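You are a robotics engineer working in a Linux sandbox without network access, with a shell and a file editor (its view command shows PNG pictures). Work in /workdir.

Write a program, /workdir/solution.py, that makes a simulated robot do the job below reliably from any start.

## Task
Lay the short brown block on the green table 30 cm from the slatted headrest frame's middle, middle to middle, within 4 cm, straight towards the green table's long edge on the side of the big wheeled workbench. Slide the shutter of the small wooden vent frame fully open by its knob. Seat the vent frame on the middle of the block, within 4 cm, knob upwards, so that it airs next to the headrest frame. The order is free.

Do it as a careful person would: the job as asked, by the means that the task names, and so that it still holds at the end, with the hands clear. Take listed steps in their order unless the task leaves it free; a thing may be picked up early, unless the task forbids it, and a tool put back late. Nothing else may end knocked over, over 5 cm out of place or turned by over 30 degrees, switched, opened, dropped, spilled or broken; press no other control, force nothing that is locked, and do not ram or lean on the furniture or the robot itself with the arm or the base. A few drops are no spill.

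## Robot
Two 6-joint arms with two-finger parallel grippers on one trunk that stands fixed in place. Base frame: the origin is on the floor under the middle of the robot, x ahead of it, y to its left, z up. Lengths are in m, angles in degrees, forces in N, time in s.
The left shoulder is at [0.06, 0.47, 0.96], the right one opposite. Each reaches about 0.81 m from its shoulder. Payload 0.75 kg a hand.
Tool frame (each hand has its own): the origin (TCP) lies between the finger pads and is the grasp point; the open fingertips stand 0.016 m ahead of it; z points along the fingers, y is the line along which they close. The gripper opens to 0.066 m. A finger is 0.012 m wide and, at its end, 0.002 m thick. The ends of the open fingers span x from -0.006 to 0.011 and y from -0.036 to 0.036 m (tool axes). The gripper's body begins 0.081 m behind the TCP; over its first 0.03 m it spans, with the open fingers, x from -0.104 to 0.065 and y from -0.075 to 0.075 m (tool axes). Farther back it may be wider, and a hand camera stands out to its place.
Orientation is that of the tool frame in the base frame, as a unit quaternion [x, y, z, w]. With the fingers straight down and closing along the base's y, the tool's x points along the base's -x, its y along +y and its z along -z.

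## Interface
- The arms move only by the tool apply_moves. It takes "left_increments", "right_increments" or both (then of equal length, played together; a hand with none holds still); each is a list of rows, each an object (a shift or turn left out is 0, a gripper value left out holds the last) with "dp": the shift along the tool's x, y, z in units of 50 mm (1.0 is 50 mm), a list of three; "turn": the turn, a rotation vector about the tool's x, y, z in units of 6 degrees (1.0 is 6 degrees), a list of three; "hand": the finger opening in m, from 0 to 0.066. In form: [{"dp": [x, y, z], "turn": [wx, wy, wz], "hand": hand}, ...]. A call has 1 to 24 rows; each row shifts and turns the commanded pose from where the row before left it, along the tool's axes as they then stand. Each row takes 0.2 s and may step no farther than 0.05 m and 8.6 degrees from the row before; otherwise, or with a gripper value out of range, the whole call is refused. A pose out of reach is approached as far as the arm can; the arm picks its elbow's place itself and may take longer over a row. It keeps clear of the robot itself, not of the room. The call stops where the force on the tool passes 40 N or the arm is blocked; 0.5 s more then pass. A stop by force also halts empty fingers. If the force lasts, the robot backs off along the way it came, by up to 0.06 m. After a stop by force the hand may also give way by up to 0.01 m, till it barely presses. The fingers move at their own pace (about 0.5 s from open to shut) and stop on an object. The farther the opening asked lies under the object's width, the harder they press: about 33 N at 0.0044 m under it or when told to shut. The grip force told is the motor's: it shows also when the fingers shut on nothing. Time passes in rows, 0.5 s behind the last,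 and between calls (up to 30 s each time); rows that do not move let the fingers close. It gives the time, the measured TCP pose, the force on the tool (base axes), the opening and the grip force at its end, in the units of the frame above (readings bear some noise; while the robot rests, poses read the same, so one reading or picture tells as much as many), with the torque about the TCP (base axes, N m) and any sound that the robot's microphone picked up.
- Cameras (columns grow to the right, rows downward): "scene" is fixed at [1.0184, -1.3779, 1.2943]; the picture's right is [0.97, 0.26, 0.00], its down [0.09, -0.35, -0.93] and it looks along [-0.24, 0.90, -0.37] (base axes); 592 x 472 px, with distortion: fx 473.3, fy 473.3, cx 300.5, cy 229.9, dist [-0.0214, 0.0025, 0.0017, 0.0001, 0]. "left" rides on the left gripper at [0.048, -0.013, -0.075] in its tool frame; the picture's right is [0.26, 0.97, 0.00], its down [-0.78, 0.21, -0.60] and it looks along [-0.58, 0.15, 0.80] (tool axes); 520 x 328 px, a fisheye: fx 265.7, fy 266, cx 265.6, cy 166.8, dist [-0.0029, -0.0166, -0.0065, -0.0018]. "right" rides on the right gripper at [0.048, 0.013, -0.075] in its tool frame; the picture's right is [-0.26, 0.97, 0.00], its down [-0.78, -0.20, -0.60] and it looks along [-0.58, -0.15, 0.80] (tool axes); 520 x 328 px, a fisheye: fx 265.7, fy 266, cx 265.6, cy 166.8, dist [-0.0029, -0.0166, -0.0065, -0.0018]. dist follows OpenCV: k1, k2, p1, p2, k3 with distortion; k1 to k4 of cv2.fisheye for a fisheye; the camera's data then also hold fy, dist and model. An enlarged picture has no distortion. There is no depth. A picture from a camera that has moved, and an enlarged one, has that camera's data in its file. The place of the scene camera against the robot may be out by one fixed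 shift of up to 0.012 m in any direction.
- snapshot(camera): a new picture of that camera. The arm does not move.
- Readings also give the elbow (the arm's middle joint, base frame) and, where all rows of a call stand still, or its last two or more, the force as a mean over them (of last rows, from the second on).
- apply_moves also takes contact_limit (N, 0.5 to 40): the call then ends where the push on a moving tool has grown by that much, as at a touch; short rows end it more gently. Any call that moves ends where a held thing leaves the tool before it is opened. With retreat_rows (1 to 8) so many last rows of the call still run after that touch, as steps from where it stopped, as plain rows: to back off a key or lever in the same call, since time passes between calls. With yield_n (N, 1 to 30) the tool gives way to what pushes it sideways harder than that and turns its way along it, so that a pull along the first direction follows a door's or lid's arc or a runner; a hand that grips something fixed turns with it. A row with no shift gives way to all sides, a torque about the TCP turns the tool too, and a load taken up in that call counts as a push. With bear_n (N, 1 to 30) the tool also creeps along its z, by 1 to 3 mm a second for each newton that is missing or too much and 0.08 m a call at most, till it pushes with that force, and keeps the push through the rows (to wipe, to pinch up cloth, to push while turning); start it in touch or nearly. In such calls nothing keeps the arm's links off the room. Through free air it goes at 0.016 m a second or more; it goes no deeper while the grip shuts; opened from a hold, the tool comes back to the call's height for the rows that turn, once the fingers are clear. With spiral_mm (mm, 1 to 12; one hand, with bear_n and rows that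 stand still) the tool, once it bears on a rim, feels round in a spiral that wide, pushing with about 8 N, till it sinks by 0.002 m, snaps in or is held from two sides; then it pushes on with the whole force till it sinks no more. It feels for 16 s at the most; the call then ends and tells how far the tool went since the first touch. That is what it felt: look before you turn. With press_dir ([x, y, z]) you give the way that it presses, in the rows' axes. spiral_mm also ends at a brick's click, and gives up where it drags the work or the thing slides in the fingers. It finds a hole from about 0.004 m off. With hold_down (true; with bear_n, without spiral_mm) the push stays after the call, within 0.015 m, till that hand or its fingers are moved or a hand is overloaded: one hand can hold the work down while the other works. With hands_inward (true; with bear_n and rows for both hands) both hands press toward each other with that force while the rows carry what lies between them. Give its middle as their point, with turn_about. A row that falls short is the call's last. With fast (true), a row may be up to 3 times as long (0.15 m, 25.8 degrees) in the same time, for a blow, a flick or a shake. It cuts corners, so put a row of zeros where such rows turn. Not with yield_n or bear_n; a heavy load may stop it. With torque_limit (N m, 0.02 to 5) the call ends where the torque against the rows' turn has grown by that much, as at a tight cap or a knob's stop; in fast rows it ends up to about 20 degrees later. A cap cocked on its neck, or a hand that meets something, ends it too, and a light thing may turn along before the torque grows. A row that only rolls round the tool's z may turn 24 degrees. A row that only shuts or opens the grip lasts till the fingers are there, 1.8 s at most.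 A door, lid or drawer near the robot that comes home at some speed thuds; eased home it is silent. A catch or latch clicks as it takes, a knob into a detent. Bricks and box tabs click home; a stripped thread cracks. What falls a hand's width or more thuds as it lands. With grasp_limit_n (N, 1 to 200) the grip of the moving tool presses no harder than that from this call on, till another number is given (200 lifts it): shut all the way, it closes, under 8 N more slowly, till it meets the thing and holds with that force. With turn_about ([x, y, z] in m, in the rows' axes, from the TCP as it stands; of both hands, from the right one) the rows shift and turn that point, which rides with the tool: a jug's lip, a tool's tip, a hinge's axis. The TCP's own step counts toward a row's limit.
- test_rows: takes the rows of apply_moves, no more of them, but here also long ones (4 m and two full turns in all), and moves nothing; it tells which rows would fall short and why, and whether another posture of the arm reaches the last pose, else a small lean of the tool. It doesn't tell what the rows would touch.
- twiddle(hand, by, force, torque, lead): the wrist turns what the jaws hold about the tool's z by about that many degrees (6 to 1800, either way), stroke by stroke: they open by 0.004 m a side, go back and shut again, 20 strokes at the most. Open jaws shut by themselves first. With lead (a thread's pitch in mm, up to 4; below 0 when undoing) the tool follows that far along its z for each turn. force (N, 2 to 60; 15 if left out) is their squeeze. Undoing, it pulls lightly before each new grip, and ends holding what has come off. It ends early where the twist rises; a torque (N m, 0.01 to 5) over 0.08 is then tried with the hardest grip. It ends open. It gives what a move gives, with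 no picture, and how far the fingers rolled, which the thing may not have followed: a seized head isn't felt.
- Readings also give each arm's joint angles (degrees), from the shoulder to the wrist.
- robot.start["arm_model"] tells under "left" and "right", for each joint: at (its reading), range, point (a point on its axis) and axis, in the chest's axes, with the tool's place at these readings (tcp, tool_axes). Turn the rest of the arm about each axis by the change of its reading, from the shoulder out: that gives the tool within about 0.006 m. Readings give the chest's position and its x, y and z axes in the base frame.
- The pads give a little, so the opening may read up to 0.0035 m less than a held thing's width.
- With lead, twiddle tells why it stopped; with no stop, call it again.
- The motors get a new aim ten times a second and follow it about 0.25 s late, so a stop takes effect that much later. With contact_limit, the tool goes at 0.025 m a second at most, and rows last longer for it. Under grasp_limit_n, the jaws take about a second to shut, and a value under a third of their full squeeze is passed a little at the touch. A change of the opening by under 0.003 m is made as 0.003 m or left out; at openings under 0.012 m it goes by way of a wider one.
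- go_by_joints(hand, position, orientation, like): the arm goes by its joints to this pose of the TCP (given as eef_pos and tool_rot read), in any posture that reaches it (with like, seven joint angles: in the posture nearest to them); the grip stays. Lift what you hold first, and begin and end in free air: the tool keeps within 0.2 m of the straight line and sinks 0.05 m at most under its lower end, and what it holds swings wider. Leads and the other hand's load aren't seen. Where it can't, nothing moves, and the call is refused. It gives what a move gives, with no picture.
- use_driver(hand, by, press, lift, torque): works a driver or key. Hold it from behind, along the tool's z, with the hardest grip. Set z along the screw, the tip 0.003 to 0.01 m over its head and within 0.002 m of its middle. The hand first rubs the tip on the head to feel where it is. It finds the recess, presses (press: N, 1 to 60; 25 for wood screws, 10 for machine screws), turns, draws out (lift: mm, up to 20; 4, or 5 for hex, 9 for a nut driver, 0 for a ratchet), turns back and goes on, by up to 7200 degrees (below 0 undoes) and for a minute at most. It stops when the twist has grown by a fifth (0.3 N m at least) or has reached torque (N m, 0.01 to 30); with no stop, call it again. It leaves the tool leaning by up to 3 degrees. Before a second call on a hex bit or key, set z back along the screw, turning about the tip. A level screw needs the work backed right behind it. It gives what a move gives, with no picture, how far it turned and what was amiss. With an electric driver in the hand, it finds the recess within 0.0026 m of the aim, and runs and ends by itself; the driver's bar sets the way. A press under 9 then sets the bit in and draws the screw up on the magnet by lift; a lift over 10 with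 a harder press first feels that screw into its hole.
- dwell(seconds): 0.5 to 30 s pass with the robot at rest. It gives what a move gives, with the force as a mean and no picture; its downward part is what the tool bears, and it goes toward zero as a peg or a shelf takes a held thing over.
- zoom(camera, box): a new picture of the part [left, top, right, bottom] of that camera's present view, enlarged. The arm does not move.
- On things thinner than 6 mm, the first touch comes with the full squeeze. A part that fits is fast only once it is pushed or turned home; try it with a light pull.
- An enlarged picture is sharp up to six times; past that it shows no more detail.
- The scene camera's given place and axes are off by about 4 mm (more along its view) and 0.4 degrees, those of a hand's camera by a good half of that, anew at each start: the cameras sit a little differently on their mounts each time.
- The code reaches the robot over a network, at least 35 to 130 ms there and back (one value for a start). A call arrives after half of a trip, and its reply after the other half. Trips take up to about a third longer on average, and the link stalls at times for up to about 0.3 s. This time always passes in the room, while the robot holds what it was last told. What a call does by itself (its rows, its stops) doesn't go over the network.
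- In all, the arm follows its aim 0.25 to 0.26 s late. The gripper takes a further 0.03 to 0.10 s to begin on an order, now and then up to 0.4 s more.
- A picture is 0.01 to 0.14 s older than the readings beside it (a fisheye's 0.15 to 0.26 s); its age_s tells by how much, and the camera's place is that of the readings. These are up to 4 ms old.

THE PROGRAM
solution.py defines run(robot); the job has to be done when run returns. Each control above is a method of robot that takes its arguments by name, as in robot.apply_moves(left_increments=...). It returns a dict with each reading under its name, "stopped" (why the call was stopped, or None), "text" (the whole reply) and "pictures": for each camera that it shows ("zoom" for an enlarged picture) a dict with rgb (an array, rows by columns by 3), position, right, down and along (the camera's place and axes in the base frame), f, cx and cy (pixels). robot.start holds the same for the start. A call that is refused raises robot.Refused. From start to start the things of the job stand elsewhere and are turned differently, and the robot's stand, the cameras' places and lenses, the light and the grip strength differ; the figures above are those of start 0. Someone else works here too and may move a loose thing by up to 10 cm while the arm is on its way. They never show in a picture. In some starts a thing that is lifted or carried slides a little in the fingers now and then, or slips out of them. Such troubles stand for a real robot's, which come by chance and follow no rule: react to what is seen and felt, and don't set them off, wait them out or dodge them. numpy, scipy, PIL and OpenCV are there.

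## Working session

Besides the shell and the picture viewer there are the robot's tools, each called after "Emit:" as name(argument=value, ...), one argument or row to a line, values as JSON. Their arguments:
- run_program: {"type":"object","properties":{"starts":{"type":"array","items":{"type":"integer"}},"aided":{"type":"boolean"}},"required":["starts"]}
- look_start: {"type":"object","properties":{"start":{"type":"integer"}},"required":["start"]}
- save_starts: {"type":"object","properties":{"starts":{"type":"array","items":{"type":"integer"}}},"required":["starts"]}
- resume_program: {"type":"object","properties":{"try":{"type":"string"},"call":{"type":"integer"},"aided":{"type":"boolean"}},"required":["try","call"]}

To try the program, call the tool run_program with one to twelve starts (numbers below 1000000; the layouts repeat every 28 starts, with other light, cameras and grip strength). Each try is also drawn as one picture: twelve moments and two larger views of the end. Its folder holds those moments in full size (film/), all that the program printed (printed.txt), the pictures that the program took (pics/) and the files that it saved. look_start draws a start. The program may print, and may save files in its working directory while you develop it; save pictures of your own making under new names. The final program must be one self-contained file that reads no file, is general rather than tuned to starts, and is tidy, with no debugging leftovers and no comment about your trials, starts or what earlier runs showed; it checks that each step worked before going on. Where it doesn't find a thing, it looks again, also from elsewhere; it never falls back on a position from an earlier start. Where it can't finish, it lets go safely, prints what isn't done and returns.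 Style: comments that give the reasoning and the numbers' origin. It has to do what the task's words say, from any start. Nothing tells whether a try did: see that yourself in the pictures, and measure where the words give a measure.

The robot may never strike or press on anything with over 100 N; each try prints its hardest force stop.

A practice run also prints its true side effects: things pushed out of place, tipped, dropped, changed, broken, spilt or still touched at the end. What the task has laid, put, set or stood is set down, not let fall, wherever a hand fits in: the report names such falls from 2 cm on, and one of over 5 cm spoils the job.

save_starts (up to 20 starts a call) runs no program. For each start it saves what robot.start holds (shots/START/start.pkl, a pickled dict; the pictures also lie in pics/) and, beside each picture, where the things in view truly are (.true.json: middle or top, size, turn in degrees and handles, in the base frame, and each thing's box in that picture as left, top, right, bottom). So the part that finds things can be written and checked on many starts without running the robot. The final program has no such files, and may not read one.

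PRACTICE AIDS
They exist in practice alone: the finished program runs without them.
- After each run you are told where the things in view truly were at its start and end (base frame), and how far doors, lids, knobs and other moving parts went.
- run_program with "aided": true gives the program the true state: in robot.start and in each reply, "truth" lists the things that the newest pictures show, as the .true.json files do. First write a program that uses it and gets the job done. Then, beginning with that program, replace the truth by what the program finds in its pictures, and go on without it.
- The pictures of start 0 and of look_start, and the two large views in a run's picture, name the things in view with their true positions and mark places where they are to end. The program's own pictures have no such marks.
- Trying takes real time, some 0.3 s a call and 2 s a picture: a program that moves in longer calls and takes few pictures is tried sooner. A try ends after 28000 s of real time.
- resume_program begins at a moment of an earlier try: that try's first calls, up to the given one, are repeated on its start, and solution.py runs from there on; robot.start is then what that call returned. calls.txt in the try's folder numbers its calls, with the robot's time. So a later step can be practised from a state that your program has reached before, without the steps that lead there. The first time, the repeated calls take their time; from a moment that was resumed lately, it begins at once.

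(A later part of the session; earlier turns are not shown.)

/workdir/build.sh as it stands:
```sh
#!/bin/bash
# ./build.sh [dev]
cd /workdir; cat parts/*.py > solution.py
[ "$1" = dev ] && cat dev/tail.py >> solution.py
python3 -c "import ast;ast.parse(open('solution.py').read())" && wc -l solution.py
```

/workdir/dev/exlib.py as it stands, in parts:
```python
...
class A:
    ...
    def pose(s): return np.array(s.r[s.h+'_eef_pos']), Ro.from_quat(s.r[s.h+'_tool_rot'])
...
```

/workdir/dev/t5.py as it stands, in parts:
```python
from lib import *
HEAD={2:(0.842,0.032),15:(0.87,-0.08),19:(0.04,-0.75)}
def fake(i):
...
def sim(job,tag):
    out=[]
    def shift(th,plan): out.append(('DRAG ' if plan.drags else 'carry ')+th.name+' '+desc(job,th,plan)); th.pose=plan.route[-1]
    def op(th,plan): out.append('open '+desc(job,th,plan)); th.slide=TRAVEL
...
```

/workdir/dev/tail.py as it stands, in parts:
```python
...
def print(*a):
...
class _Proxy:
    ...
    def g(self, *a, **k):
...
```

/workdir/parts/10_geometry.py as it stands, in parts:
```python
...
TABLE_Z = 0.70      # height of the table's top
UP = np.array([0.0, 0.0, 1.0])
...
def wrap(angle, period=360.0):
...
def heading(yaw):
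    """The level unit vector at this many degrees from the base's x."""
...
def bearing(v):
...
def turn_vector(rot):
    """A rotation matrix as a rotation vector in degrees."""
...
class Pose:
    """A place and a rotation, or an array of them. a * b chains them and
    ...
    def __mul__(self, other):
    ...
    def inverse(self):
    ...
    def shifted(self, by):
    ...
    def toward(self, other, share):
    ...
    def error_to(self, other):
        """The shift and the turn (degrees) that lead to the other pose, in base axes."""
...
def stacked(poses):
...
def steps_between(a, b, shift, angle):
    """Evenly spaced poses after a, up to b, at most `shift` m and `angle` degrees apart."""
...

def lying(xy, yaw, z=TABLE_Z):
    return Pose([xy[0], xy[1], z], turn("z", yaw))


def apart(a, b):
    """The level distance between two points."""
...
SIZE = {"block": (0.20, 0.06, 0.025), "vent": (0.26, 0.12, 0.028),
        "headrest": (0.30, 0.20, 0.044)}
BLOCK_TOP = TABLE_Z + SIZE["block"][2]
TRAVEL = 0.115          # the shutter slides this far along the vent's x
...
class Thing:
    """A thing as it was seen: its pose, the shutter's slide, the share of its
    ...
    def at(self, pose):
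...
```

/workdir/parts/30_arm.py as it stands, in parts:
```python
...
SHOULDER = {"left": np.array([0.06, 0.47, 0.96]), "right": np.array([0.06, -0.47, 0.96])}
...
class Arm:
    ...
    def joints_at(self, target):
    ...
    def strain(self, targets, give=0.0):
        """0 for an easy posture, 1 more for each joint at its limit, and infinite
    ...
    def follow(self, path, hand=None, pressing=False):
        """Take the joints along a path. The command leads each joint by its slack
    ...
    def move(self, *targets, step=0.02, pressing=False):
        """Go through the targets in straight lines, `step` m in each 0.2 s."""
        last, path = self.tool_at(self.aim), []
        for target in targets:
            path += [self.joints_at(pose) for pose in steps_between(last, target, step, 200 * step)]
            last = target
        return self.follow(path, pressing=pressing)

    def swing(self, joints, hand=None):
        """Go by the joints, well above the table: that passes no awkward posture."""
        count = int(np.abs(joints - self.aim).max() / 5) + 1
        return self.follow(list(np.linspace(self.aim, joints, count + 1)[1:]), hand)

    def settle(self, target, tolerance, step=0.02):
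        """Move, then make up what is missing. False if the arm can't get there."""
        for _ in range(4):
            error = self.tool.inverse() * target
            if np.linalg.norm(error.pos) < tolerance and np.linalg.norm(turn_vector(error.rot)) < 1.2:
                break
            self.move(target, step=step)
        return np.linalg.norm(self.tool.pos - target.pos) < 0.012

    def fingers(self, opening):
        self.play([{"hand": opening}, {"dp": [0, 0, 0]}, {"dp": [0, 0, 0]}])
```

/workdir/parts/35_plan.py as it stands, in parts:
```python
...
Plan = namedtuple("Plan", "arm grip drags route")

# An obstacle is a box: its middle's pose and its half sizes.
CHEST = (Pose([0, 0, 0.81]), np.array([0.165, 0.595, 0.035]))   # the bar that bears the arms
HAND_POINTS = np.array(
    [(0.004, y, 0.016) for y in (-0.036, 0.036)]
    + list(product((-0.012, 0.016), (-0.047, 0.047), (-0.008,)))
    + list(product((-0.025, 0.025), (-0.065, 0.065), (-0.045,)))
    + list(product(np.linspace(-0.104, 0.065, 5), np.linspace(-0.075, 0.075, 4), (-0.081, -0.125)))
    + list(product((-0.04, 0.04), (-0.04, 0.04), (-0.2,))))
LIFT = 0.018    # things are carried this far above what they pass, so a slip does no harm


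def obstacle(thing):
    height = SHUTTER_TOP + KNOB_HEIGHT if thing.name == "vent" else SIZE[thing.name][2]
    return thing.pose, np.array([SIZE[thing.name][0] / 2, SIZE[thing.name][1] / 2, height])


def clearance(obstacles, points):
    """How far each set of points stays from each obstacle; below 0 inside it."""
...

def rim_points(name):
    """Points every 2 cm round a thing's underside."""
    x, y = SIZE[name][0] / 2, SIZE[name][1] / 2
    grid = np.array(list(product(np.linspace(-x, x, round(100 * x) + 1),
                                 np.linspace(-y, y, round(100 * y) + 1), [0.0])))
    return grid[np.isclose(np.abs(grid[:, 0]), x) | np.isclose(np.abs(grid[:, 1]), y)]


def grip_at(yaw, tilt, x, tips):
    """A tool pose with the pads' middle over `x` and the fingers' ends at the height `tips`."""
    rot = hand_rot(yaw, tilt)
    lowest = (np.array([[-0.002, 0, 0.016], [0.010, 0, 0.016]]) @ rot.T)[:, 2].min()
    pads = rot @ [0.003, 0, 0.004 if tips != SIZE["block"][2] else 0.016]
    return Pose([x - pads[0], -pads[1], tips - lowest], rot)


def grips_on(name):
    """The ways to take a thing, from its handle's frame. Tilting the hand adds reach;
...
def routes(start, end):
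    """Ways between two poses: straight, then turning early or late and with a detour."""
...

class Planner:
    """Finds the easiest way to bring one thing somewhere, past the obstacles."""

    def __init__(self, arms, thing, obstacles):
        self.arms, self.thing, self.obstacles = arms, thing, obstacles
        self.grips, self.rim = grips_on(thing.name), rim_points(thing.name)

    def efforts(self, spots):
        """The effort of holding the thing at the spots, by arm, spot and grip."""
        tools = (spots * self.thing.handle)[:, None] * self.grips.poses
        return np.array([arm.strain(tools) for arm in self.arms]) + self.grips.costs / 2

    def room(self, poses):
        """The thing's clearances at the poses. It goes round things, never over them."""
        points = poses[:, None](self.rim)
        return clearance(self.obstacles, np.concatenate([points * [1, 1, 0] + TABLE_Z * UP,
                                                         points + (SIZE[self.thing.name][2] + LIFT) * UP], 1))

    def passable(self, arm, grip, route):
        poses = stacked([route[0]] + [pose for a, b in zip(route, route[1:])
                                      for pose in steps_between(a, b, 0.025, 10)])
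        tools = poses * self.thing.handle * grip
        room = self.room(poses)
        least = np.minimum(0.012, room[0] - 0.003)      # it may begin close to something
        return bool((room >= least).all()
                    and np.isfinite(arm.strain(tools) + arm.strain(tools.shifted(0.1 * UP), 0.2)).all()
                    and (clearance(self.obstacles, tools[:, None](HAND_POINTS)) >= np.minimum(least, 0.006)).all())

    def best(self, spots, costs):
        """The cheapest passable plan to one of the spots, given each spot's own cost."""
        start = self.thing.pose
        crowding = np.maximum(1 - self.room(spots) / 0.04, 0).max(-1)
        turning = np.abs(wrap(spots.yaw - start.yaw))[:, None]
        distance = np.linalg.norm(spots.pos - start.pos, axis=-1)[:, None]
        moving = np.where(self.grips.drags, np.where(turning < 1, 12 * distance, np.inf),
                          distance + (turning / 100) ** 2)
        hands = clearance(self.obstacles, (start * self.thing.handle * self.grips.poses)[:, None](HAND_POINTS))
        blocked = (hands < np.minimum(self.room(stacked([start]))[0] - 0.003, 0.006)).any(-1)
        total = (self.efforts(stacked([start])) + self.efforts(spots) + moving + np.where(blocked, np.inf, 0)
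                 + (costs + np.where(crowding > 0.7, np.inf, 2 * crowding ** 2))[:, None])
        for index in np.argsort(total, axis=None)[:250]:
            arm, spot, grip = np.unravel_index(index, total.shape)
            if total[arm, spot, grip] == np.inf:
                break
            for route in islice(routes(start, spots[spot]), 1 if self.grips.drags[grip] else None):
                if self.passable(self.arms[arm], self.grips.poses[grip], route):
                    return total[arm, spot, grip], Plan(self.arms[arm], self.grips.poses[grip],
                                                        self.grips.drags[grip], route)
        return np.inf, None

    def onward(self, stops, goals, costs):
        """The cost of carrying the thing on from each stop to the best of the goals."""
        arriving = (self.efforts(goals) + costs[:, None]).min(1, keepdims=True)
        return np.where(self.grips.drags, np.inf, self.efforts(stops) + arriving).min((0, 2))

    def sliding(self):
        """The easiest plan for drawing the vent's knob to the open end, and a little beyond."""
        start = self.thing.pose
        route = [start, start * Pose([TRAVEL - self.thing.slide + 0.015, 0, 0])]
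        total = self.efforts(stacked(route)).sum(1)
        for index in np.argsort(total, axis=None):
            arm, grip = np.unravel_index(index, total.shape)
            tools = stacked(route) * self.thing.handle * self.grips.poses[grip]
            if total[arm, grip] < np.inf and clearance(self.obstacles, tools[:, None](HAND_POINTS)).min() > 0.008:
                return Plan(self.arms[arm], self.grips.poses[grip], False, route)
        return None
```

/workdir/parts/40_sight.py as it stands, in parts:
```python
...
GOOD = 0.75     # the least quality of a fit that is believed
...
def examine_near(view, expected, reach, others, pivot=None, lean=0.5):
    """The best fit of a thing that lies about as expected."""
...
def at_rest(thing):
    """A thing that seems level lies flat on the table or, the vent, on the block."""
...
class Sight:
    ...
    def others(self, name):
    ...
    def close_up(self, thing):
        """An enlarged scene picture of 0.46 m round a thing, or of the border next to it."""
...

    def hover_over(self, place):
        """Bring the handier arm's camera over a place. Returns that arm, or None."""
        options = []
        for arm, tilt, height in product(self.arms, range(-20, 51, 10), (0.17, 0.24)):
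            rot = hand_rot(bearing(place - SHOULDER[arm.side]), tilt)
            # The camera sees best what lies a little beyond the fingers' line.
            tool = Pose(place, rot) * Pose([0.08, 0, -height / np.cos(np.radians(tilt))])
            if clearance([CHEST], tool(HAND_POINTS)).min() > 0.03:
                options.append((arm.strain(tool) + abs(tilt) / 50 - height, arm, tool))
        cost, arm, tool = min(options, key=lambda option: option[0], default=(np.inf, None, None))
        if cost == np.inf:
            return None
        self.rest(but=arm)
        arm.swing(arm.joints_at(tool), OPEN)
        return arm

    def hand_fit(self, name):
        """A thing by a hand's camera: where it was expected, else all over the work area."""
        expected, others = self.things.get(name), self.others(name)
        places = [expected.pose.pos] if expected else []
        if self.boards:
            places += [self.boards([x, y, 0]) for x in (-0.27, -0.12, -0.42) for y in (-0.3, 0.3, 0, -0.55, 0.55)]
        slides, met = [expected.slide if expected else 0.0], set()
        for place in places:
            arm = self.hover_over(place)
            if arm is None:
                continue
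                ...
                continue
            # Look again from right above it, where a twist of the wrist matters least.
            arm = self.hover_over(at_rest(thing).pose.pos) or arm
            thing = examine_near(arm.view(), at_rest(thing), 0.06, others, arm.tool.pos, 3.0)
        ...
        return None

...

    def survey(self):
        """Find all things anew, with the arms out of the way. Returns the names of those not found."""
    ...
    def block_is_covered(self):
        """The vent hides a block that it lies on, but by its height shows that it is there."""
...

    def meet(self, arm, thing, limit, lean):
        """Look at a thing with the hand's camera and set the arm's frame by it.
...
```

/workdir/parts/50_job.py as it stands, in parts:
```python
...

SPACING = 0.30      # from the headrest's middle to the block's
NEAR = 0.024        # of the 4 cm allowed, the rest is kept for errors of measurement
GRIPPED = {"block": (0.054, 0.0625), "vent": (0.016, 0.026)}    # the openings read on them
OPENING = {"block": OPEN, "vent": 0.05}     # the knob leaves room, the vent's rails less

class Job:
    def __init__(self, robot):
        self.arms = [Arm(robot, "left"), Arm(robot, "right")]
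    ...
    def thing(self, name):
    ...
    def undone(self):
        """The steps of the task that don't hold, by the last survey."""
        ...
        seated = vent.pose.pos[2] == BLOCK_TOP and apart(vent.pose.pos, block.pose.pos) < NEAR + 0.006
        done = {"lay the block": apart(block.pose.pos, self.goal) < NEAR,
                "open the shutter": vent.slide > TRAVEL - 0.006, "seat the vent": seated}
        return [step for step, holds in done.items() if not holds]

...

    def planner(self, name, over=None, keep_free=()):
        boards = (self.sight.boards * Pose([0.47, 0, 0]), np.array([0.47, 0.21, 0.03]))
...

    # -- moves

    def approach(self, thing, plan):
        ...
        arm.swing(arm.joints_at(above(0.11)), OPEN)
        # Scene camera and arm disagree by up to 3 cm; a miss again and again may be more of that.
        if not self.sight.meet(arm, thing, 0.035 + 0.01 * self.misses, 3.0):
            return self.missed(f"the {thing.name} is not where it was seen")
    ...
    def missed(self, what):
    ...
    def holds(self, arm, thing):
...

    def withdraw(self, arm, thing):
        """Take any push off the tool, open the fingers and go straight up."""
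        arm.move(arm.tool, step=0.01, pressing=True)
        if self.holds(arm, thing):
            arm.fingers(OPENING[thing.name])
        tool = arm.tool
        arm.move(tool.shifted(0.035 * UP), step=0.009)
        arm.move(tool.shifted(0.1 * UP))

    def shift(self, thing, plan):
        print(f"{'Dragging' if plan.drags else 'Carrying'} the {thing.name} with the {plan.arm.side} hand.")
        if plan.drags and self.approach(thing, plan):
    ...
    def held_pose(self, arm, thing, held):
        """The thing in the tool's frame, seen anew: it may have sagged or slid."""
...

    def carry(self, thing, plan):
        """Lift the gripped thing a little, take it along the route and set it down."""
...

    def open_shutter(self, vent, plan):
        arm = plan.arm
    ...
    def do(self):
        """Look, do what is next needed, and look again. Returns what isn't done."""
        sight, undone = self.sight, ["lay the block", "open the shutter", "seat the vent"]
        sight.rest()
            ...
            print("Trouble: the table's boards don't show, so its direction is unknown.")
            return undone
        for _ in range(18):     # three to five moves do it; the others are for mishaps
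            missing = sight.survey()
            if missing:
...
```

```bash
cd /workdir && python3 - <<'EOF'
def sub(path, old, new, count=1):
    s=open(path).read(); assert old in s, (path, old); open(path,'w').write(s.replace(old,new,count))
def between(path, a, b, new):
    s=open(path).read(); i=s.index(a); j=s.index(b,i); open(path,'w').write(s[:i]+new+s[j:])
p='parts/30_arm.py'
between(p,'    def settle(','    def fingers(','''    def settle(self, target, tolerance, step=0.02):
        """Move, then make up what is missing. False if the arm is stopped or can't get there."""
        for _ in range(4):
            error = self.tool.error_to(target)
            if np.linalg.norm(error[:3]) < tolerance and np.linalg.norm(error[3:]) < 1.2:
                break
            if not self.move(target, step=step):
                return False
        return np.linalg.norm(self.tool.pos - target.pos) < 0.012

''')
p='parts/35_plan.py'
between(p,'def rim_points(','def grip_at(','''def sole_points(name):
    """Points every 2 cm round a thing's underside and along its middle."""
    x, y = SIZE[name][0] / 2, SIZE[name][1] / 2
    return np.array([(a, b, 0.0) for a in np.linspace(-x, x, round(100 * x) + 1)
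                     for b in np.linspace(-y, y, round(100 * y) + 1 if abs(a) == x else 3)])


''')
between(p,'class Planner:','    def onward(','''class Planner:
    """Finds the easiest way to bring one thing somewhere, past the obstacles."""

    def __init__(self, arms, thing, obstacles):
        self.arms, self.thing, self.obstacles = arms, thing, obstacles
        self.grips, self.sole = grips_on(thing.name), sole_points(thing.name)

    def efforts(self, spots):
        """The effort of holding the thing at the spots, by arm, spot and grip."""
        tools = (spots * self.thing.handle)[:, None] * self.grips.poses
        return np.array([arm.strain(tools) for arm in self.arms]) + self.grips.costs / 2

    def room(self, poses):
        """The thing's clearances at the poses. It goes round things, never over them."""
        points = poses[:, None](self.sole)
        low, high = points * [1, 1, 0] + TABLE_Z * UP, points + (SIZE[self.thing.name][2] + LIFT) * UP
        return clearance(self.obstacles, np.concatenate([low, high], 1))

    def hand_room(self, poses, grips):
        return clearance(self.obstacles, (poses * self.thing.handle * grips)[:, None](HAND_POINTS))

    def passable(self, arm, grip, route):
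        poses = stacked(along(route, 0.025, 10))
        tools, room = poses * self.thing.handle * grip, self.room(poses)
        least = np.minimum(0.012, room[0] - 0.003)      # it may begin close to something
        return bool((room >= least).all() and (self.hand_room(poses, grip) >= np.minimum(least, 0.006)).all()
                    and np.isfinite(arm.strain(tools) + arm.strain(tools.shifted(0.1 * UP), 0.2)).all())

    def best(self, spots, costs):
        """The cheapest passable plan to one of the spots, given each spot's own cost."""
        start, grips = stacked([self.thing.pose]), self.grips
        crowding = np.maximum(1 - self.room(spots) / 0.04, 0).max(-1)
        turning = np.abs(wrap(spots.yaw - start.yaw))[:, None]
        distance = np.linalg.norm(spots.pos - start.pos, axis=-1)[:, None]
        moving = np.where(grips.drags, np.where(turning < 1, 12 * distance, np.inf),
                          distance + (turning / 100) ** 2)
        least = np.minimum(self.room(start)[0] - 0.003, 0.006)
        taking = np.where((self.hand_room(start, grips.poses) < least).any(-1), np.inf, self.efforts(start))
        total = (taking + moving + self.efforts(spots)
                 + (costs + np.where(crowding > 0.7, np.inf, 2 * crowding ** 2))[:, None])
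        ranked = zip(*np.unravel_index(np.argsort(total, axis=None)[:np.isfinite(total).sum()], total.shape))
        fitting = (index for index in ranked
                   if (self.hand_room(spots[[index[1]]], grips.poses[index[2]]) >= least).all())
        for arm, spot, grip in islice(fitting, 250):
            for route in islice(routes(start[0], spots[spot]), 1 if grips.drags[grip] else None):
                if self.passable(self.arms[arm], grips.poses[grip], route):
                    return total[arm, spot, grip], Plan(self.arms[arm], grips.poses[grip], grips.drags[grip], route)
        return np.inf, None

''')
sub(p,'''            tools = stacked(route) * self.thing.handle * self.grips.poses[grip]
            if total[arm, grip] < np.inf and clearance(self.obstacles, tools[:, None](HAND_POINTS)).min() > 0.008:
''','''            if total[arm, grip] < np.inf and self.hand_room(stacked(route), self.grips.poses[grip]).min() > 0.008:
''')
sub('parts/10_geometry.py','''def lying(xy''','''def along(route, shift, angle):
    """A route's poses, with steps between them."""
    return route[:1] + [pose for a, b in zip(route, route[1:]) for pose in steps_between(a, b, shift, angle)]


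def lying(xy''')
p='parts/30_arm.py'
between(p,'        last, path = self.tool_at(self.aim), []','    def swing(','''        path = along([self.tool_at(self.aim), *targets], step, 200 * step)[1:]
        return self.follow([self.joints_at(pose) for pose in path], pressing=pressing)

''')
p='parts/50_job.py'
between(p,'    def planner(','    # -- moves','''    def planner(self, thing):
        """The vent may be lifted over the block; all else is in a thing's way."""
        boards = (self.sight.boards * Pose([0.47, 0, 0]), np.array([0.47, 0.21, 0.03]))
        things = [obstacle(other) for other in self.sight.others(thing.name) if other.name != "block"]
        return Planner(self.arms, thing, [CHEST, boards, *things])

    def stops(self, thing):
        """Places all over the work area where a thing can be put down for the while."""
        low, high = self.area
        places = self.table([(x, y, 0) for x in np.arange(low[0], high[0], 0.03)
                             for y in np.arange(low[1], high[1], 0.03)])
        spots = stacked([lying(place, thing.pose.yaw + turning) for place in places
                         for turning in range(0, 360, 30) if apart(place, thing.pose.pos) > 0.04])
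        soles = spots[:, None](sole_points(thing.name))
        within = self.table.inverse()(soles)[..., :2]
        fits = ((within > low - 0.01) & (within < high + 0.01)).all((1, 2))
        if thing.name == "vent":    # it has to leave the block free, and the block's place
            place = (lying(self.goal, self.table.yaw), np.array([0.1, 0.05, 0.025]))
            kept = [obstacle(self.thing("block"))] + [place] * (LAY in self.undone())
            fits &= clearance(kept, soles).min(-1) > 0.03
        return spots[fits]

    def seating_cost(self, yaw):
        """How awkward it is to bring the open vent to the goal at this yaw."""
        vent = Thing("vent", lying(self.goal, yaw, BLOCK_TOP), TRAVEL)
        holding = self.planner(vent).best(stacked([vent.pose]), np.zeros(1))[0] / 2
        return min(holding + (wrap(yaw - self.thing("vent").pose.yaw) / 100) ** 2, 3)

    def goals(self, name):
        """The poses in which a thing may end, and their costs."""
        block, found = self.thing("block").pose, []
        if name == "block":
            # It should lie so that the vent goes along it. For reach, it may lie 12 mm short.
            places = [(self.goal, 0)] + [(self.goal + 0.012 * heading(bearing(shoulder - self.goal)), 1.2)
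                                         for shoulder in SHOULDER.values()]
            for yaw in block.yaw + np.arange(0, 180, 15):
                seating = min(self.seating_cost(yaw), self.seating_cost(yaw + 180))
                found += [(lying(place, yaw + flip), cost + seating) for place, cost in places for flip in (0, 180)]
        else:
            # Open, the vent's weight lies 25 mm toward the knob. Along the block that is
            # well borne; the more it lies across, the more it is set back for that.
            middle = self.goal if LAY in self.undone() else block.pos
            for turning in range(0, 360, 15):
                across, yaw = abs(heading(turning)[1]), block.yaw + turning
                found.append((lying(middle - 0.016 * across * heading(yaw), yaw, BLOCK_TOP), 2.5 * across ** 2))
        poses, costs = zip(*found)
        return stacked(poses), np.array(costs) - min(costs)

    def plan_stop(self, thing, goals):
        """The best way to a stop from which the thing can go on to its goals."""
        planner, stops = self.planner(thing), self.stops(thing)
        if not len(stops.pos):
            return np.inf, None
        return planner.best(stops, np.minimum(planner.onward(stops, *goals), 12) + 1.5)

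    def plan_move(self, thing):
        """Straight to the goal, or by way of a stop where that is much easier or the only way."""
        goals = self.goals(thing.name)
        cost, plan = self.planner(thing).best(*goals)
        if plan and plan.drags:
            cost += 8       # dragging is inexact, so it only serves where nothing else does
        if cost > 3:
            cost, plan = min((cost, plan), self.plan_stop(thing, goals), key=lambda option: option[0])
        return plan

    def step(self, undone):
        """Do the next thing that is needed. False if there is no way to."""
        block, vent, plan = self.thing("block"), self.thing("vent"), None
        # Pressing on its knob would tip a vent that lies across the block.
        borne = SEAT not in undone and abs(wrap(vent.pose.yaw - block.pose.yaw, 180)) < 25
        if undone == [SEAT]:
            plan = self.plan_move(vent)
        elif LAY in undone and not self.sight.block_is_covered():
            plan = self.plan_move(block)
            if plan:
                self.shift(block, plan)
                return True
        elif vent.pose.pos[2] == TABLE_Z or (borne and LAY not in undone):
            plan = self.planner(vent).sliding()
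            if plan:
                self.open_shutter(vent, plan)
                return True
        plan = plan or self.plan_stop(vent, self.goals("vent"))[1]      # it is in the way, or lies awkwardly
        if plan:
            self.shift(vent, plan)
        return bool(plan)

''')
sub(p,'''        done = {"lay the block": apart(block.pose.pos, self.goal) < NEAR,
                "open the shutter": vent.slide > TRAVEL - 0.006, "seat the vent": seated}
''','''        done = {LAY: apart(block.pose.pos, self.goal) < NEAR, SLIDE: vent.slide > TRAVEL - 0.005, SEAT: seated}
''')
sub(p,'''SPACING = 0.30 ''','''LAY, SLIDE, SEAT = "lay the block", "open the shutter", "seat the vent"
SPACING = 0.30 ''')
sub(p,'["lay the block", "open the shutter", "seat the vent"]','[LAY, SLIDE, SEAT]')
between(p,'    def withdraw(','    def shift(','''    def withdraw(self, arm, thing):
        """Take any push off the tool, open the fingers and go straight up."""
        held = self.holds(arm, thing)
        arm.move(arm.tool.shifted(0.002 * held * opening_way(thing)), step=0.01, pressing=True)
        if held:
            arm.fingers(OPENING[thing.name])
        tool = arm.tool
        arm.move(tool.shifted(0.035 * UP), step=0.009)
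        arm.move(tool.shifted(0.1 * UP))

''')
sub(p,'''class Job:
''','''def opening_way(thing):
    """Whatever pushes on the knob of an open shutter has to push it this way, or it would close."""
    return thing.pose.rot[:, 0] * (thing.slide > TRAVEL / 2)


class Job:
''')
between(p,'    def carry(','    def open_shutter(','''    def flight(self, thing, route):
        """The route in steps of 2 cm, just above the table and, near the block, above that."""
        poses = stacked([lying(pose.pos, pose.yaw) for pose in along(route, 0.02, 7)])
        room = clearance([obstacle(self.thing("block"))], poses[:, None](sole_points(thing.name)))[:, 0]
        floors = np.where((room < 0.06) & (thing.name == "vent"), BLOCK_TOP, TABLE_Z)
        return [lying(pose.pos, pose.yaw, floor + LIFT) for pose, floor in zip(poses, floors)]

    def carry(self, thing, plan):
        """Lift the gripped thing a little, take it along the route and set it down."""
        arm, end = plan.arm, plan.route[-1]
        gripped = held = thing.pose.inverse().__mul__(arm.tool).inverse()

        def tool_at(pose):
            """The tool pose that puts the thing there, making up for a sag of up to 6 degrees."""
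            sag = np.linalg.norm(turn_vector(held.rot @ gripped.rot.T))
            rot = pose.rot @ gripped.toward(held, min(1, 6 / (sag + 1e-6))).rot.T
            corners = thing.at(Pose(rot=rot) * held).corners()
            return Pose([*(pose.pos - rot @ held.pos)[:2], pose.pos[2] - corners[:, 2].min()], rot)

        # The way goes in short stages: after each the grip is checked and the height made good.
        flight, going = self.flight(thing, plan.route), True
        for stage in [flight[:1]] + [flight[k:k + 4] for k in range(1, len(flight), 4)]:
            going = arm.move(*map(tool_at, stage), step=0.012) and self.holds(arm, thing)
            if going:
                held = self.held_pose(arm, thing, held)
                going = arm.settle(tool_at(stage[-1]), 0.004, 0.012) and self.holds(arm, thing)
            thing.pose = arm.tool * held
            if going and end.pos[2] == BLOCK_TOP and self.sight.was_moved("block"):
                going = self.missed("the block was moved")
            if not going:
                break
        thing.pose = lying(thing.pose.pos, thing.pose.yaw, end.pos[2] if going else TABLE_Z)
        if not self.holds(arm, thing):
            self.missed(f"the {thing.name} slipped out of the fingers")
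            return
        if not going:
            self.missed(f"the {thing.name} is set down on its way")
        self.touch_down(arm, tool_at(end if going else thing.pose), opening_way(thing))

    def touch_down(self, arm, resting, drift):
        """Lower the hand in steps of 4 mm, with some `drift` sideways, till it stays behind
        its aim by 4 mm. That is a touch of some 4 N; the force readings are too uneven to tell it."""
        for height in np.arange(arm.tool.pos[2] - resting.pos[2] - 0.008, -0.016, -0.004):
            aim, before = resting.shifted(height * UP - 0.8 * min(height, 0.004) * drift), arm.tool.pos[2]
            if not arm.move(aim, step=0.006, pressing=True):
                return
            if arm.tool.pos[2] - aim.pos[2] > 0.004 and before - arm.tool.pos[2] < 0.002:
                return

''')
sub(p,'thing.pose.inverse().__mul__(arm.tool).inverse()','arm.tool.inverse() * thing.pose')
sub('parts/40_sight.py','''    def meet(self''','''    def was_moved(self, name):
        """Whether the scene camera shows a thing clearly and elsewhere than it was."""
        expected = self.things[name]
        seen = examine_near(self.close_up(expected), expected, 0.12, self.others(name))
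        if seen.quality < GOOD or apart(seen.pose.pos, expected.pose.pos) < 0.015:
            return False
        self.things[name] = at_rest(seen)
        return True

    def meet(self''')
sub('dev/t5.py','19:(0.04,-0.75)','19:(0.033,-0.735)')
EOF
cd dev && (python3 t5.py $(seq 0 13) > a.txt & python3 t5.py $(seq 14 27) > b.txt; wait; cat a.txt b.txt)
```

```text
0 6.4s rel 0 [] 
     DRAG block r tilt 20 x 41 yaw 120 via 0 dyaw 0 d 0.08 q2 [62. 47.]
     carry block r tilt 22 x -1 yaw 180 via 0 dyaw 30 d 0.15 q2 [57. 42.]
     open l tilt 0 x -3 yaw 180 via 0 dyaw 0 d 0.13 q2 [50. 34.]
     carry vent l tilt 30 x -1 yaw -150 via 0 dyaw -55 d 0.29 q2 [35. 58.]
1 4.8s rel -15 [] 
     DRAG block r tilt 35 x 3 yaw -120 via 0 dyaw 0 d 0.10 q2 [62. 45.]
     carry block r tilt 0 x -3 yaw 180 via 0 dyaw 30 d 0.05 q2 [57. 58.]
     open l tilt 12 x -2 yaw 180 via 0 dyaw 0 d 0.13 q2 [50. 35.]
     carry vent r tilt 30 x -0 yaw -120 via 0 dyaw -38 d 0.26 q2 [63. 42.]
2 9.4s rel -30 [] 
     DRAG block l tilt 20 x -40 yaw 90 via 0 dyaw 0 d 0.10 q2 [63. 45.]
     carry block l tilt 36 x 0 yaw -0 via 0 dyaw 30 d 0.12 q2 [59. 64.]
     open r tilt 12 x -2 yaw 180 via 0 dyaw 0 d 0.13 q2 [48. 34.]
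     carry vent r tilt 30 x -1 yaw 180 via 0 dyaw -14 d 0.24 q2 [34. 61.]
3 6.9s rel 0 [] 
     DRAG block r tilt 20 x -1 yaw 60 via 0 dyaw 0 d 0.09 q2 [62. 45.]
     carry block r tilt -12 x -4 yaw 180 via 0 dyaw -30 d 0.06 q2 [56. 52.]
     open l tilt 12 x 2 yaw -0 via 0 dyaw 0 d 0.13 q2 [46. 57.]
     carry vent r tilt 12 x -2 yaw 180 via 0 dyaw 37 d 0.28 q2 [50. 41.]
4 0.5s rel -30 [] 
     carry block r tilt 30 x 17 yaw 180 via 0 dyaw 0 d 0.17 q2 [63. 51.]
     open l tilt 0 x -3 yaw 180 via 0 dyaw 0 d 0.13 q2 [46. 33.]
     carry vent l tilt 22 x -1 yaw 180 via 0 dyaw -13 d 0.24 q2 [30. 56.]
5 0.6s rel -0 [] 
     carry block r tilt 36 x -18 yaw -0 via 0 dyaw 15 d 0.17 q2 [65. 44.]
     open l tilt 0 x -3 yaw 180 via 0 dyaw 0 d 0.13 q2 [49. 48.]
     carry vent r tilt 30 x -1 yaw 180 via 0 dyaw -39 d 0.25 q2 [57. 34.]
6 0.5s rel 0 [] 
     carry block r tilt 0 x -3 yaw 180 via 0 dyaw 15 d 0.09 q2 [51. 38.]
     open l tilt 22 x 1 yaw 30 via 0 dyaw 0 d 0.13 q2 [52. 55.]
     carry vent r tilt 0 x -3 yaw 180 via 0 dyaw -17 d 0.30 q2 [51. 25.]
7 0.5s rel -15 [] 
     carry block r tilt 30 x 17 yaw 180 via 0 dyaw 30 d 0.08 q2 [54. 64.]
     open l tilt 0 x -3 yaw 180 via 0 dyaw 0 d 0.13 q2 [48. 34.]
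     carry vent l tilt 30 x -0 yaw 90 via 0 dyaw 19 d 0.21 q2 [32. 57.]
8 0.4s rel 0 [] 
     carry block r tilt 12 x 2 yaw -0 via 0 dyaw -15 d 0.08 q2 [49. 40.]
     open r tilt 30 x 1 yaw -30 via 0 dyaw 0 d 0.13 q2 [49. 58.]
     carry vent r tilt 22 x 1 yaw -30 via 0 dyaw 23 d 0.30 q2 [60. 32.]
9 0.5s rel 0 [] 
     carry block r tilt 30 x 1 yaw -0 via 0 dyaw -15 d 0.13 q2 [60. 48.]
     open l tilt 12 x -2 yaw 180 via 0 dyaw 0 d 0.13 q2 [52. 39.]
     carry vent r tilt 22 x -1 yaw -150 via 0 dyaw -2 d 0.26 q2 [59. 34.]
10 4.8s rel -0 [] 
     DRAG block r tilt 35 x 3 yaw -120 via 0 dyaw 0 d 0.15 q2 [63. 46.]
     carry block r tilt 22 x 1 yaw -0 via 0 dyaw -75 d 0.04 q2 [59. 53.]
     open l tilt 22 x -1 yaw 180 via 0 dyaw 0 d 0.13 q2 [53. 41.]
     carry vent r tilt 30 x -0 yaw -120 via 0 dyaw 42 d 0.20 q2 [60. 45.]
11 0.9s rel -0 [] 
     carry block r tilt 30 x 1 yaw -0 via 0 dyaw 15 d 0.08 q2 [61. 49.]
     open l tilt 0 x -3 yaw 180 via 0 dyaw 0 d 0.13 q2 [49. 34.]
     carry vent l tilt 0 x -3 yaw 180 via 0 dyaw 30 d 0.11 q2 [35. 51.]
     carry vent r tilt 22 x -1 yaw 180 via 0 dyaw -17 d 0.18 q2 [56. 38.]
12 1.3s rel 0 [] 
     carry block r tilt 36 x -0 yaw 180 via 0 dyaw 15 d 0.12 q2 [65. 55.]
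     open l tilt 0 x -3 yaw 180 via 0 dyaw 0 d 0.13 q2 [47. 31.]
     carry vent l tilt 0 x -3 yaw 180 via 0 dyaw 30 d 0.15 q2 [33. 53.]
     carry vent r tilt 12 x -2 yaw 180 via 0 dyaw 0 d 0.18 q2 [52. 48.]
13 0.5s rel 0 [] 
     carry block r tilt 22 x 1 yaw -0 via 0 dyaw 30 d 0.10 q2 [58. 47.]
     open l tilt 12 x -2 yaw 180 via 0 dyaw 0 d 0.13 q2 [50. 33.]
     carry vent r tilt 30 x 0 yaw -90 via 0 dyaw -50 d 0.29 q2 [59. 38.]
14 4.6s rel -15 [] 
     DRAG block r tilt 35 x -40 yaw 90 via 0 dyaw 0 d 0.10 q2 [60. 45.]
     carry block r tilt 22 x 1 yaw -0 via 0 dyaw 30 d 0.04 q2 [56. 54.]
     open l tilt 12 x -2 yaw 180 via 0 dyaw 0 d 0.13 q2 [55. 44.]
     carry vent l tilt 12 x 2 yaw 30 via 0 dyaw 30 d 0.08 q2 [48. 55.]
     carry vent r tilt 30 x -1 yaw 180 via 0 dyaw -47 d 0.20 q2 [59. 42.]
15 6.8s rel 0 [] 
     carry block l tilt 22 x -1 yaw 180 via 0 dyaw -60 d 0.20 q2 [58. 44.]
     carry block r tilt 30 x 1 yaw -0 via 0 dyaw -15 d 0.27 q2 [62. 62.]
     open r tilt -12 x 4 yaw -0 via 0 dyaw 0 d 0.13 q2 [40. 41.]
     carry vent r tilt 12 x -2 yaw 150 via 0 dyaw -85 d 0.26 q2 [38. 54.]
16 7.4s rel 0 [] 
     DRAG block r tilt 20 x 41 yaw -120 via 0 dyaw 0 d 0.07 q2 [58. 45.]
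     carry block r tilt 12 x -2 yaw 180 via 0 dyaw 15 d 0.05 q2 [59. 51.]
     open l tilt 12 x -2 yaw 180 via 0 dyaw 0 d 0.13 q2 [56. 37.]
     carry vent r tilt 30 x 0 yaw -60 via 0 dyaw 6 d 0.30 q2 [61. 41.]
17 0.4s rel -15 [] 
     carry block r tilt 22 x 1 yaw -0 via 0 dyaw -30 d 0.14 q2 [57. 50.]
     open l tilt 0 x -3 yaw 180 via 0 dyaw 0 d 0.13 q2 [46. 30.]
     carry vent l tilt 12 x -1 yaw 120 via 0 dyaw 17 d 0.24 q2 [29. 52.]
18 4.2s rel -15 [] 
     DRAG block r tilt 35 x 40 yaw 90 via 0 dyaw 0 d 0.11 q2 [63. 46.]
     carry block r tilt 22 x -1 yaw 180 via 0 dyaw -45 d 0.04 q2 [58. 56.]
     open l tilt 0 x -3 yaw 180 via 0 dyaw 0 d 0.13 q2 [42. 29.]
     carry vent l tilt 22 x -0 yaw 90 via 0 dyaw 35 d 0.26 q2 [28. 58.]
19 6.3s rel 6 ['seat the vent'] 
     carry block r tilt -24 x -4 yaw 180 via 0 dyaw 0 d 0.15 q2 [40. 29.]
     open r tilt 0 x -3 yaw 180 via 0 dyaw 0 d 0.13 q2 [46. 30.]
     carry vent r tilt 0 x -3 yaw 180 via 0 dyaw -30 d 0.05 q2 [32. 34.]
     carry vent r tilt 0 x -3 yaw 180 via 0 dyaw -30 d 0.04 q2 [34. 34.]
     carry vent r tilt 0 x -3 yaw 180 via 0 dyaw 0 d 0.04 q2 [34. 38.]
     carry vent r tilt 0 x -3 yaw 180 via 0 dyaw 0 d 0.04 q2 [38. 34.]
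     carry vent r tilt 0 x -3 yaw 180 via 0 dyaw 0 d 0.04 q2 [34. 38.]
     carry vent r tilt 0 x -3 yaw 180 via 0 dyaw 0 d 0.04 q2 [38. 34.]
20 5.6s rel 15 [] 
     DRAG block l tilt 35 x -46 yaw 30 via 0 dyaw 0 d 0.13 q2 [52. 57.]
     open l tilt 0 x -3 yaw 180 via 0 dyaw 0 d 0.13 q2 [41. 29.]
     carry vent l tilt 22 x -1 yaw -150 via 0 dyaw -78 d 0.27 q2 [30. 55.]
21 3.9s rel 0 [] 
     DRAG block r tilt 35 x 0 yaw -90 via 0 dyaw 0 d 0.14 q2 [63. 57.]
     open l tilt 0 x -3 yaw 180 via 0 dyaw 0 d 0.13 q2 [49. 34.]
     carry vent l tilt 12 x -2 yaw 180 via 0 dyaw -52 d 0.22 q2 [32. 51.]
22 6.3s rel 0 [] 
     DRAG block r tilt 20 x 1 yaw -120 via 0 dyaw 0 d 0.05 q2 [55. 46.]
     carry block r tilt 12 x -2 yaw 180 via 0 dyaw 30 d 0.09 q2 [58. 41.]
     open l tilt 22 x -1 yaw 150 via 0 dyaw 0 d 0.13 q2 [54. 50.]
     carry vent r tilt 12 x -2 yaw 180 via 0 dyaw -41 d 0.33 q2 [52. 29.]
23 0.7s rel -0 [] 
     carry block r tilt 30 x 1 yaw -0 via 0 dyaw -45 d 0.09 q2 [59. 55.]
     open l tilt 12 x -2 yaw 180 via 0 dyaw 0 d 0.13 q2 [57. 39.]
     carry vent l tilt 22 x -1 yaw 180 via 0 dyaw 0 d 0.17 q2 [38. 61.]
     carry vent r tilt 22 x -1 yaw -150 via 0 dyaw 9 d 0.14 q2 [62. 42.]
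24 0.4s rel 0 [] 
     carry block r tilt 22 x -1 yaw 180 via 0 dyaw 15 d 0.08 q2 [64. 50.]
     open l tilt 0 x -3 yaw 180 via 0 dyaw 0 d 0.13 q2 [47. 43.]
     carry vent r tilt 22 x -1 yaw 180 via 0 dyaw -26 d 0.29 q2 [60. 38.]
25 0.4s rel 0 [] 
     carry block r tilt 12 x 2 yaw -0 via 0 dyaw 15 d 0.11 q2 [50. 38.]
     open r tilt 22 x -1 yaw 180 via 0 dyaw 0 d 0.13 q2 [62. 41.]
     carry vent r tilt 12 x -2 yaw 180 via 0 dyaw -44 d 0.24 q2 [46. 26.]
26 0.4s rel -15 [] 
     carry block r tilt 12 x 2 yaw -0 via 0 dyaw -30 d 0.13 q2 [51. 44.]
     open l tilt 12 x -2 yaw 180 via 0 dyaw 0 d 0.13 q2 [54. 36.]
     carry vent r tilt 36 x 0 yaw -30 via 0 dyaw 24 d 0.30 q2 [63. 40.]
27 0.4s rel 0 [] 
     carry block r tilt -24 x -4 yaw 180 via 0 dyaw 0 d 0.13 q2 [64. 43.]
     open r tilt 12 x 2 yaw -30 via 0 dyaw 0 d 0.13 q2 [48. 50.]
     carry vent r tilt 0 x 3 yaw -0 via 0 dyaw -49 d 0.27 q2 [55. 43.]
```

```bash
cd /workdir/dev && python3 - <<'EOF'
from t5 import *
job=fake(19); print(job.goal,job.table.yaw,job.sight.boards.pos)
print([(y,round(job.seating_cost(y),2)) for y in range(0,360,15)])
job.thing('block').pose=lying(job.goal,139); job.thing('vent').slide=TRAVEL
pl=job.planner(job.thing('vent')); g,c=job.goals('vent')
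R=pl.room(g); E=pl.efforts(g)[1]
for k in range(24):
    hr=pl.hand_room(g[[k]],pl.grips.poses).min(-1)
    print(round(g[k].yaw),R[k].round(3),c[k].round(1),(np.isfinite(E[k])&(hr>0.006)).sum())
print(pl.best(g,c))
EOF
```

```text
[ 0.245 -0.523  0.7  ] -45.000000000000014 [ 0.366 -0.687  0.7  ]
[(0, 3), (15, 3), (30, 3), (45, 3), (60, 3), (75, 3), (90, np.float64(1.79)), (105, 3), (120, 3), (135, 3), (150, 3), (165, 3), (180, 3), (195, 3), (210, 3), (225, 3), (240, 3), (255, 3), (270, np.float64(0.8)), (285, 3), (300, 3), (315, 3), (330, 3), (345, 3)]
139 [0.004 0.068 0.131] 0.0 3
154 [0.004 0.055 0.102] 0.2 2
169 [0.004 0.054 0.082] 0.6 3
-176 [0.004 0.064 0.071] 1.2 2
-161 [0.004 0.085 0.069] 1.9 4
-146 [0.004 0.115 0.076] 2.3 5
-131 [0.004 0.134 0.082] 2.5 6
-116 [0.004 0.108 0.072] 2.3 9
-101 [0.007 0.087 0.07 ] 1.9 14
-86 [0.01  0.073 0.077] 1.3 22
-71 [0.004 0.066 0.093] 0.6 32
-56 [0.004 0.067 0.117] 0.2 42
-41 [0.004 0.068 0.131] 0.0 47
-26 [0.004 0.063 0.1  ] 0.2 51
-11 [0.004 0.067 0.073] 0.6 47
4 [0.004 0.078 0.054] 1.2 46
19 [0.004 0.097 0.044] 1.9 43
34 [0.004 0.121 0.046] 2.3 37
49 [0.004 0.132 0.05 ] 2.5 35
64 [0.004 0.098 0.043] 2.3 30
79 [0.005 0.071 0.047] 1.9 21
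94 [0.012 0.056 0.062] 1.3 14
109 [0.004 0.051 0.086] 0.6 9
124 [0.004 0.059 0.116] 0.2 5
(inf, None)
```

```bash
cd /workdir && cat > dev/ed.py <<'EOF'
def sub(path, old, new, count=1):
    path='/workdir/'+path; s=open(path).read(); assert old in s, (path, old); open(path,'w').write(s.replace(old,new,count))
def between(path, a, b, new):
    path='/workdir/'+path; s=open(path).read(); i=s.index(a); j=s.index(b,i); open(path,'w').write(s[:i]+new+s[j:])
GEO,VIS,SCN,ARM,PLAN,SIGHT,JOB=['parts/%s.py'%n for n in ('10_geometry','20_vision','25_scene','30_arm','35_plan','40_sight','50_job')]
EOF
cd dev && python3 - <<'EOF'
from ed import *
sub(PLAN,'''CHEST = (Pose([0, 0, 0.81]), np.array([0.165, 0.595, 0.035]))   # the bar that bears the arms
''','')
sub(PLAN,'''# An obstacle is a box: its middle's pose and its half sizes.
''','')
sub(PLAN,"LIFT = 0.018 ","LIFT = 0.015 ")
sub(PLAN,'''def obstacle(thing):
''','''def chest(arms):
    """The bar that bears the arms, in the scene camera's frame."""
    return Pose(np.mean([arm.offset for arm in arms], 0) * [1, 1, 0] + 0.81 * UP), np.array([0.16, 0.59, 0.028])


def obstacle(thing):
    """An obstacle is a box: its middle's pose and its half sizes."""
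''')
sub(SIGHT,"clearance([CHEST],","clearance([chest(self.arms)],")
sub(JOB,"[CHEST, boards","[chest(self.arms), boards")
sub(JOB,'''            # It should lie so that the vent goes along it. For reach, it may lie 12 mm short.
            places = [(self.goal, 0)] + [(self.goal + 0.012 * heading(bearing(shoulder - self.goal)), 1.2)
                                         for shoulder in SHOULDER.values()]
''','''            # It should lie so that the vent goes along it.
''')
sub(JOB,"[(lying(place, yaw + flip), cost + seating) for place, cost in places for flip in (0, 180)]","[(lying(self.goal, yaw + flip), seating) for flip in (0, 180)]")
sub(JOB,'''        poses, costs = zip(*found)
''','''        # For the sake of reach or room, either may be put 12 mm aside.
        found += [(pose.shifted(0.012 * heading(way)), cost + 1.2) for pose, cost in found for way in range(0, 360, 60)]
        poses, costs = zip(*found)
''')
EOF
python3 t5.py 19; python3 - <<'EOF'
from t5 import *
for i in (20,21):
    job=fake(i); b=job.thing('block'); g=job.goals('block'); pl=job.planner(b)
    print(i,job.goal,b.pose.pos,b.pose.yaw,job.thing('vent').pose.pos,pl.best(*g)[0],job.plan_stop(b,g)[0])
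    E=np.where(pl.grips.drags,np.inf,pl.efforts(g[0])).min(-1)[:,:24]; print(g[0].yaw[:24:2].round(0)); print(E[:,::2].round(1)); print(g[1][:24:2].round(1))
EOF
```

```text
19 0.6s rel 0 [] 
     carry block r tilt -24 x -4 yaw 180 via 0 dyaw 30 d 0.15 q2 [40. 29.]
     open r tilt 0 x -3 yaw 180 via 0 dyaw 0 d 0.13 q2 [46. 30.]
     carry vent r tilt -24 x -4 yaw 180 via 0 dyaw -36 d 0.38 q2 [44. 15.]
20 [0.555 0.023 0.7  ] [0.587 0.147 0.7  ] -92.99999999999999 [0.4   0.238 0.7  ] 5.42689525600386 inf
[-93. -78. -63. -48. -33. -18.  -3.  12.  27.  42.  57.  72.]
[[inf 2.2 1.3 1.2 1.2 1.4 2.4 inf inf inf inf inf]
 [inf inf inf inf inf inf inf inf 2.4 2.4 2.4 inf]]
[1.1 0.7 0.4 0.1 0.  0.  0.1 0.3 0.3 0.3 0.5 0.8]
21 [0.514 0.023 0.7  ] [ 0.61  -0.066  0.7  ] 128.0 [0.45  0.223 0.7  ] 5.3967275391526535 8.318127350479582
[ 128.  143.  158.  173. -172. -157. -142. -127. -112.  -97.  -82.  -67.]
[[0.8 0.8 0.9 1.1 2.4 inf inf inf inf 2.4 1.1 0.9]
 [inf inf inf inf 2.5 1.4 1.3 1.3 1.4 2.3 inf inf]]
[0.2 0.1 0.  0.1 0.2 0.2 0.2 0.3 0.6 1.  0.7 0.4]
```

```bash
cd /workdir/dev && python3 - <<'EOF'
from ed import *
between(PLAN,'    def passable(','    def best(','''    def clear_routes(self, end, least):
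        """The routes to `end` on which the thing keeps these least clearances, each with its steps."""
        stepped = ((route, stacked(along(route, 0.025, 10))) for route in routes(self.thing.pose, end))
        return [(route, poses) for route, poses in stepped if (self.room(poses) >= least).all()]

    def can_follow(self, arm, grip, poses, least):
        """Whether the hand gets through the poses, and away upwards from each."""
        tools = poses * self.thing.handle * grip
        return (np.isfinite(arm.strain(tools) + arm.strain(tools.shifted(0.1 * UP), 0.2)).all()
                and (self.hand_room(poses, grip) >= least).all())

''')
between(PLAN,'        least = np.minimum(self.room(start)[0] - 0.003, 0.006)','    def onward(','''        least = np.minimum(self.room(start)[0] - 0.003, 0.012)      # it may begin close to something
        blocked = (self.hand_room(start, grips.poses) < least - 0.005).any(-1)
        total = (np.where(blocked, np.inf, self.efforts(start)) + moving + self.efforts(spots)
                 + (costs + np.where(crowding > 0.7, np.inf, 2 * crowding ** 2))[:, None])
        ways = {}
        for index in np.argsort(total, axis=None)[:5000]:
            arm, spot, grip = np.unravel_index(index, total.shape)
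            if total[arm, spot, grip] == np.inf or len(ways) > 300:     # bounds the time taken
                break
            if (self.hand_room(spots[[spot]], grips.poses[grip]) < least - 0.005).any():
                continue
            if spot not in ways:
                ways[spot] = self.clear_routes(spots[spot], least)
            for route, poses in ways[spot]:
                straight_enough = len(route) == 2 or not grips.drags[grip]
                if straight_enough and self.can_follow(self.arms[arm], grips.poses[grip], poses, least - 0.005):
                    return total[arm, spot, grip], Plan(self.arms[arm], grips.poses[grip], grips.drags[grip], route)
        return np.inf, None

''')
sub(JOB,"NEAR = 0.024 ","NEAR = 0.022 ")
# registration at the start
sub(SIGHT,'''    def hover_over(self, place):
        """Bring the handier arm's camera over a place. Returns that arm, or None."""
        options = []
        for arm, tilt, height in product(self.arms,''','''    def hover_over(self, place, arms):
        """Bring the camera of the handiest of the arms over a place. Returns that arm, or None."""
        options = []
        for arm, tilt, height in product(arms,''')
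sub(SIGHT,"self.hover_over(place)","self.hover_over(place, self.arms)")
sub(SIGHT,"self.hover_over(at_rest(thing).pose.pos)","self.hover_over(at_rest(thing).pose.pos, self.arms)")
sub(SIGHT,'''    def survey(self):''','''    def align_arms(self):
        """Let each hand look at the thing nearest to it, so that plans count with its errors."""
        for arm in self.arms:
            for thing in sorted(self.things.values(), key=lambda t: apart(t.pose.pos, SHOULDER[arm.side])):
                if self.hover_over(thing.pose.pos, [arm]) and self.meet(arm, thing, 0.045, 3.0):
                    break

    def survey(self):''')
sub(JOB,'''            return undone
        for _ in range(18)''','''            return undone
        sight.align_arms()
        for _ in range(18)''')
sub(JOB,'''        # Scene camera and arm disagree by up to 3 cm; a miss again and again may be more of that.
        if not self.sight.meet(arm, thing, 0.035 + 0.01 * self.misses, 3.0):''','''        # Scene camera and arm disagree by up to 2 cm; a miss again and again may be more of that.
        if not self.sight.meet(arm, thing, 0.025 + 0.01 * self.misses, 3.0):''')
EOF
(python3 t5.py $(seq 0 13) > a.txt & python3 t5.py $(seq 14 27) > b.txt; wait; cat a.txt b.txt | awk '/^[0-9]/{printf "\n%s %s %s %s |",$1,$2,$4,$5} /^ /{printf " %s %s %s;",$1,$2,$3}'); cd ..; ./build.sh dev
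```

```text
0 8.2s 0 [] | DRAG block r; carry block r; open l tilt; carry vent l;
1 6.7s -15 [] | DRAG block r; carry block r; open l tilt; carry vent r;
2 11.9s -30 [] | DRAG block l; carry block l; open r tilt; carry vent r;
3 8.7s 0 [] | DRAG block r; carry block r; open l tilt; carry vent r;
4 1.4s -30 [] | carry block r; open l tilt; carry vent l;
5 1.3s -0 [] | carry block r; open l tilt; carry vent r;
6 1.2s 0 [] | carry block r; open l tilt; carry vent r;
7 1.2s -15 [] | carry block r; open l tilt; carry vent l;
8 1.0s 0 [] | carry block r; open r tilt; carry vent r;
9 0.9s 0 [] | carry block r; open l tilt; carry vent r;
10 4.6s -0 [] | DRAG block r; carry block r; open l tilt; carry vent r;
11 1.9s -0 [] | carry block r; open l tilt; carry vent l; carry vent r;
12 2.5s 0 [] | carry block r; open l tilt; carry vent l; carry vent r;
13 1.5s 0 [] | carry block r; open l tilt; carry vent r;
14 6.1s -15 [] | DRAG block r; carry block r; open l tilt; carry vent l; carry vent r;
15 8.7s 0 [] | carry block l; carry block r; open r tilt; carry vent r;
16 9.0s 0 [] | DRAG block r; carry block r; open l tilt; carry vent r;
17 1.3s -15 [] | carry block r; open l tilt; carry vent l;
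18 6.3s -15 [] | DRAG block r; carry block r; open l tilt; carry vent l;
19 1.2s 0 [] | carry block r; open r tilt; carry vent r;
20 12.6s 0 [] | DRAG block l; DRAG block r; carry block l; open l tilt; carry vent l;
21 3.9s 0 [] | DRAG block r; open l tilt; carry vent l;
22 7.5s 0 [] | DRAG block r; carry block r; open l tilt; carry vent r;
23 1.5s -0 [] | carry block r; open l tilt; carry vent l; carry vent r;
24 1.3s 0 [] | carry block r; open l tilt; carry vent r;
25 1.2s 0 [] | carry block r; open r tilt; carry vent r;
26 1.3s -15 [] | carry block r; open l tilt; carry vent r;
27 1.2s 0 [] | carry block r; open r tilt; carry vent r;1392 solution.py
```

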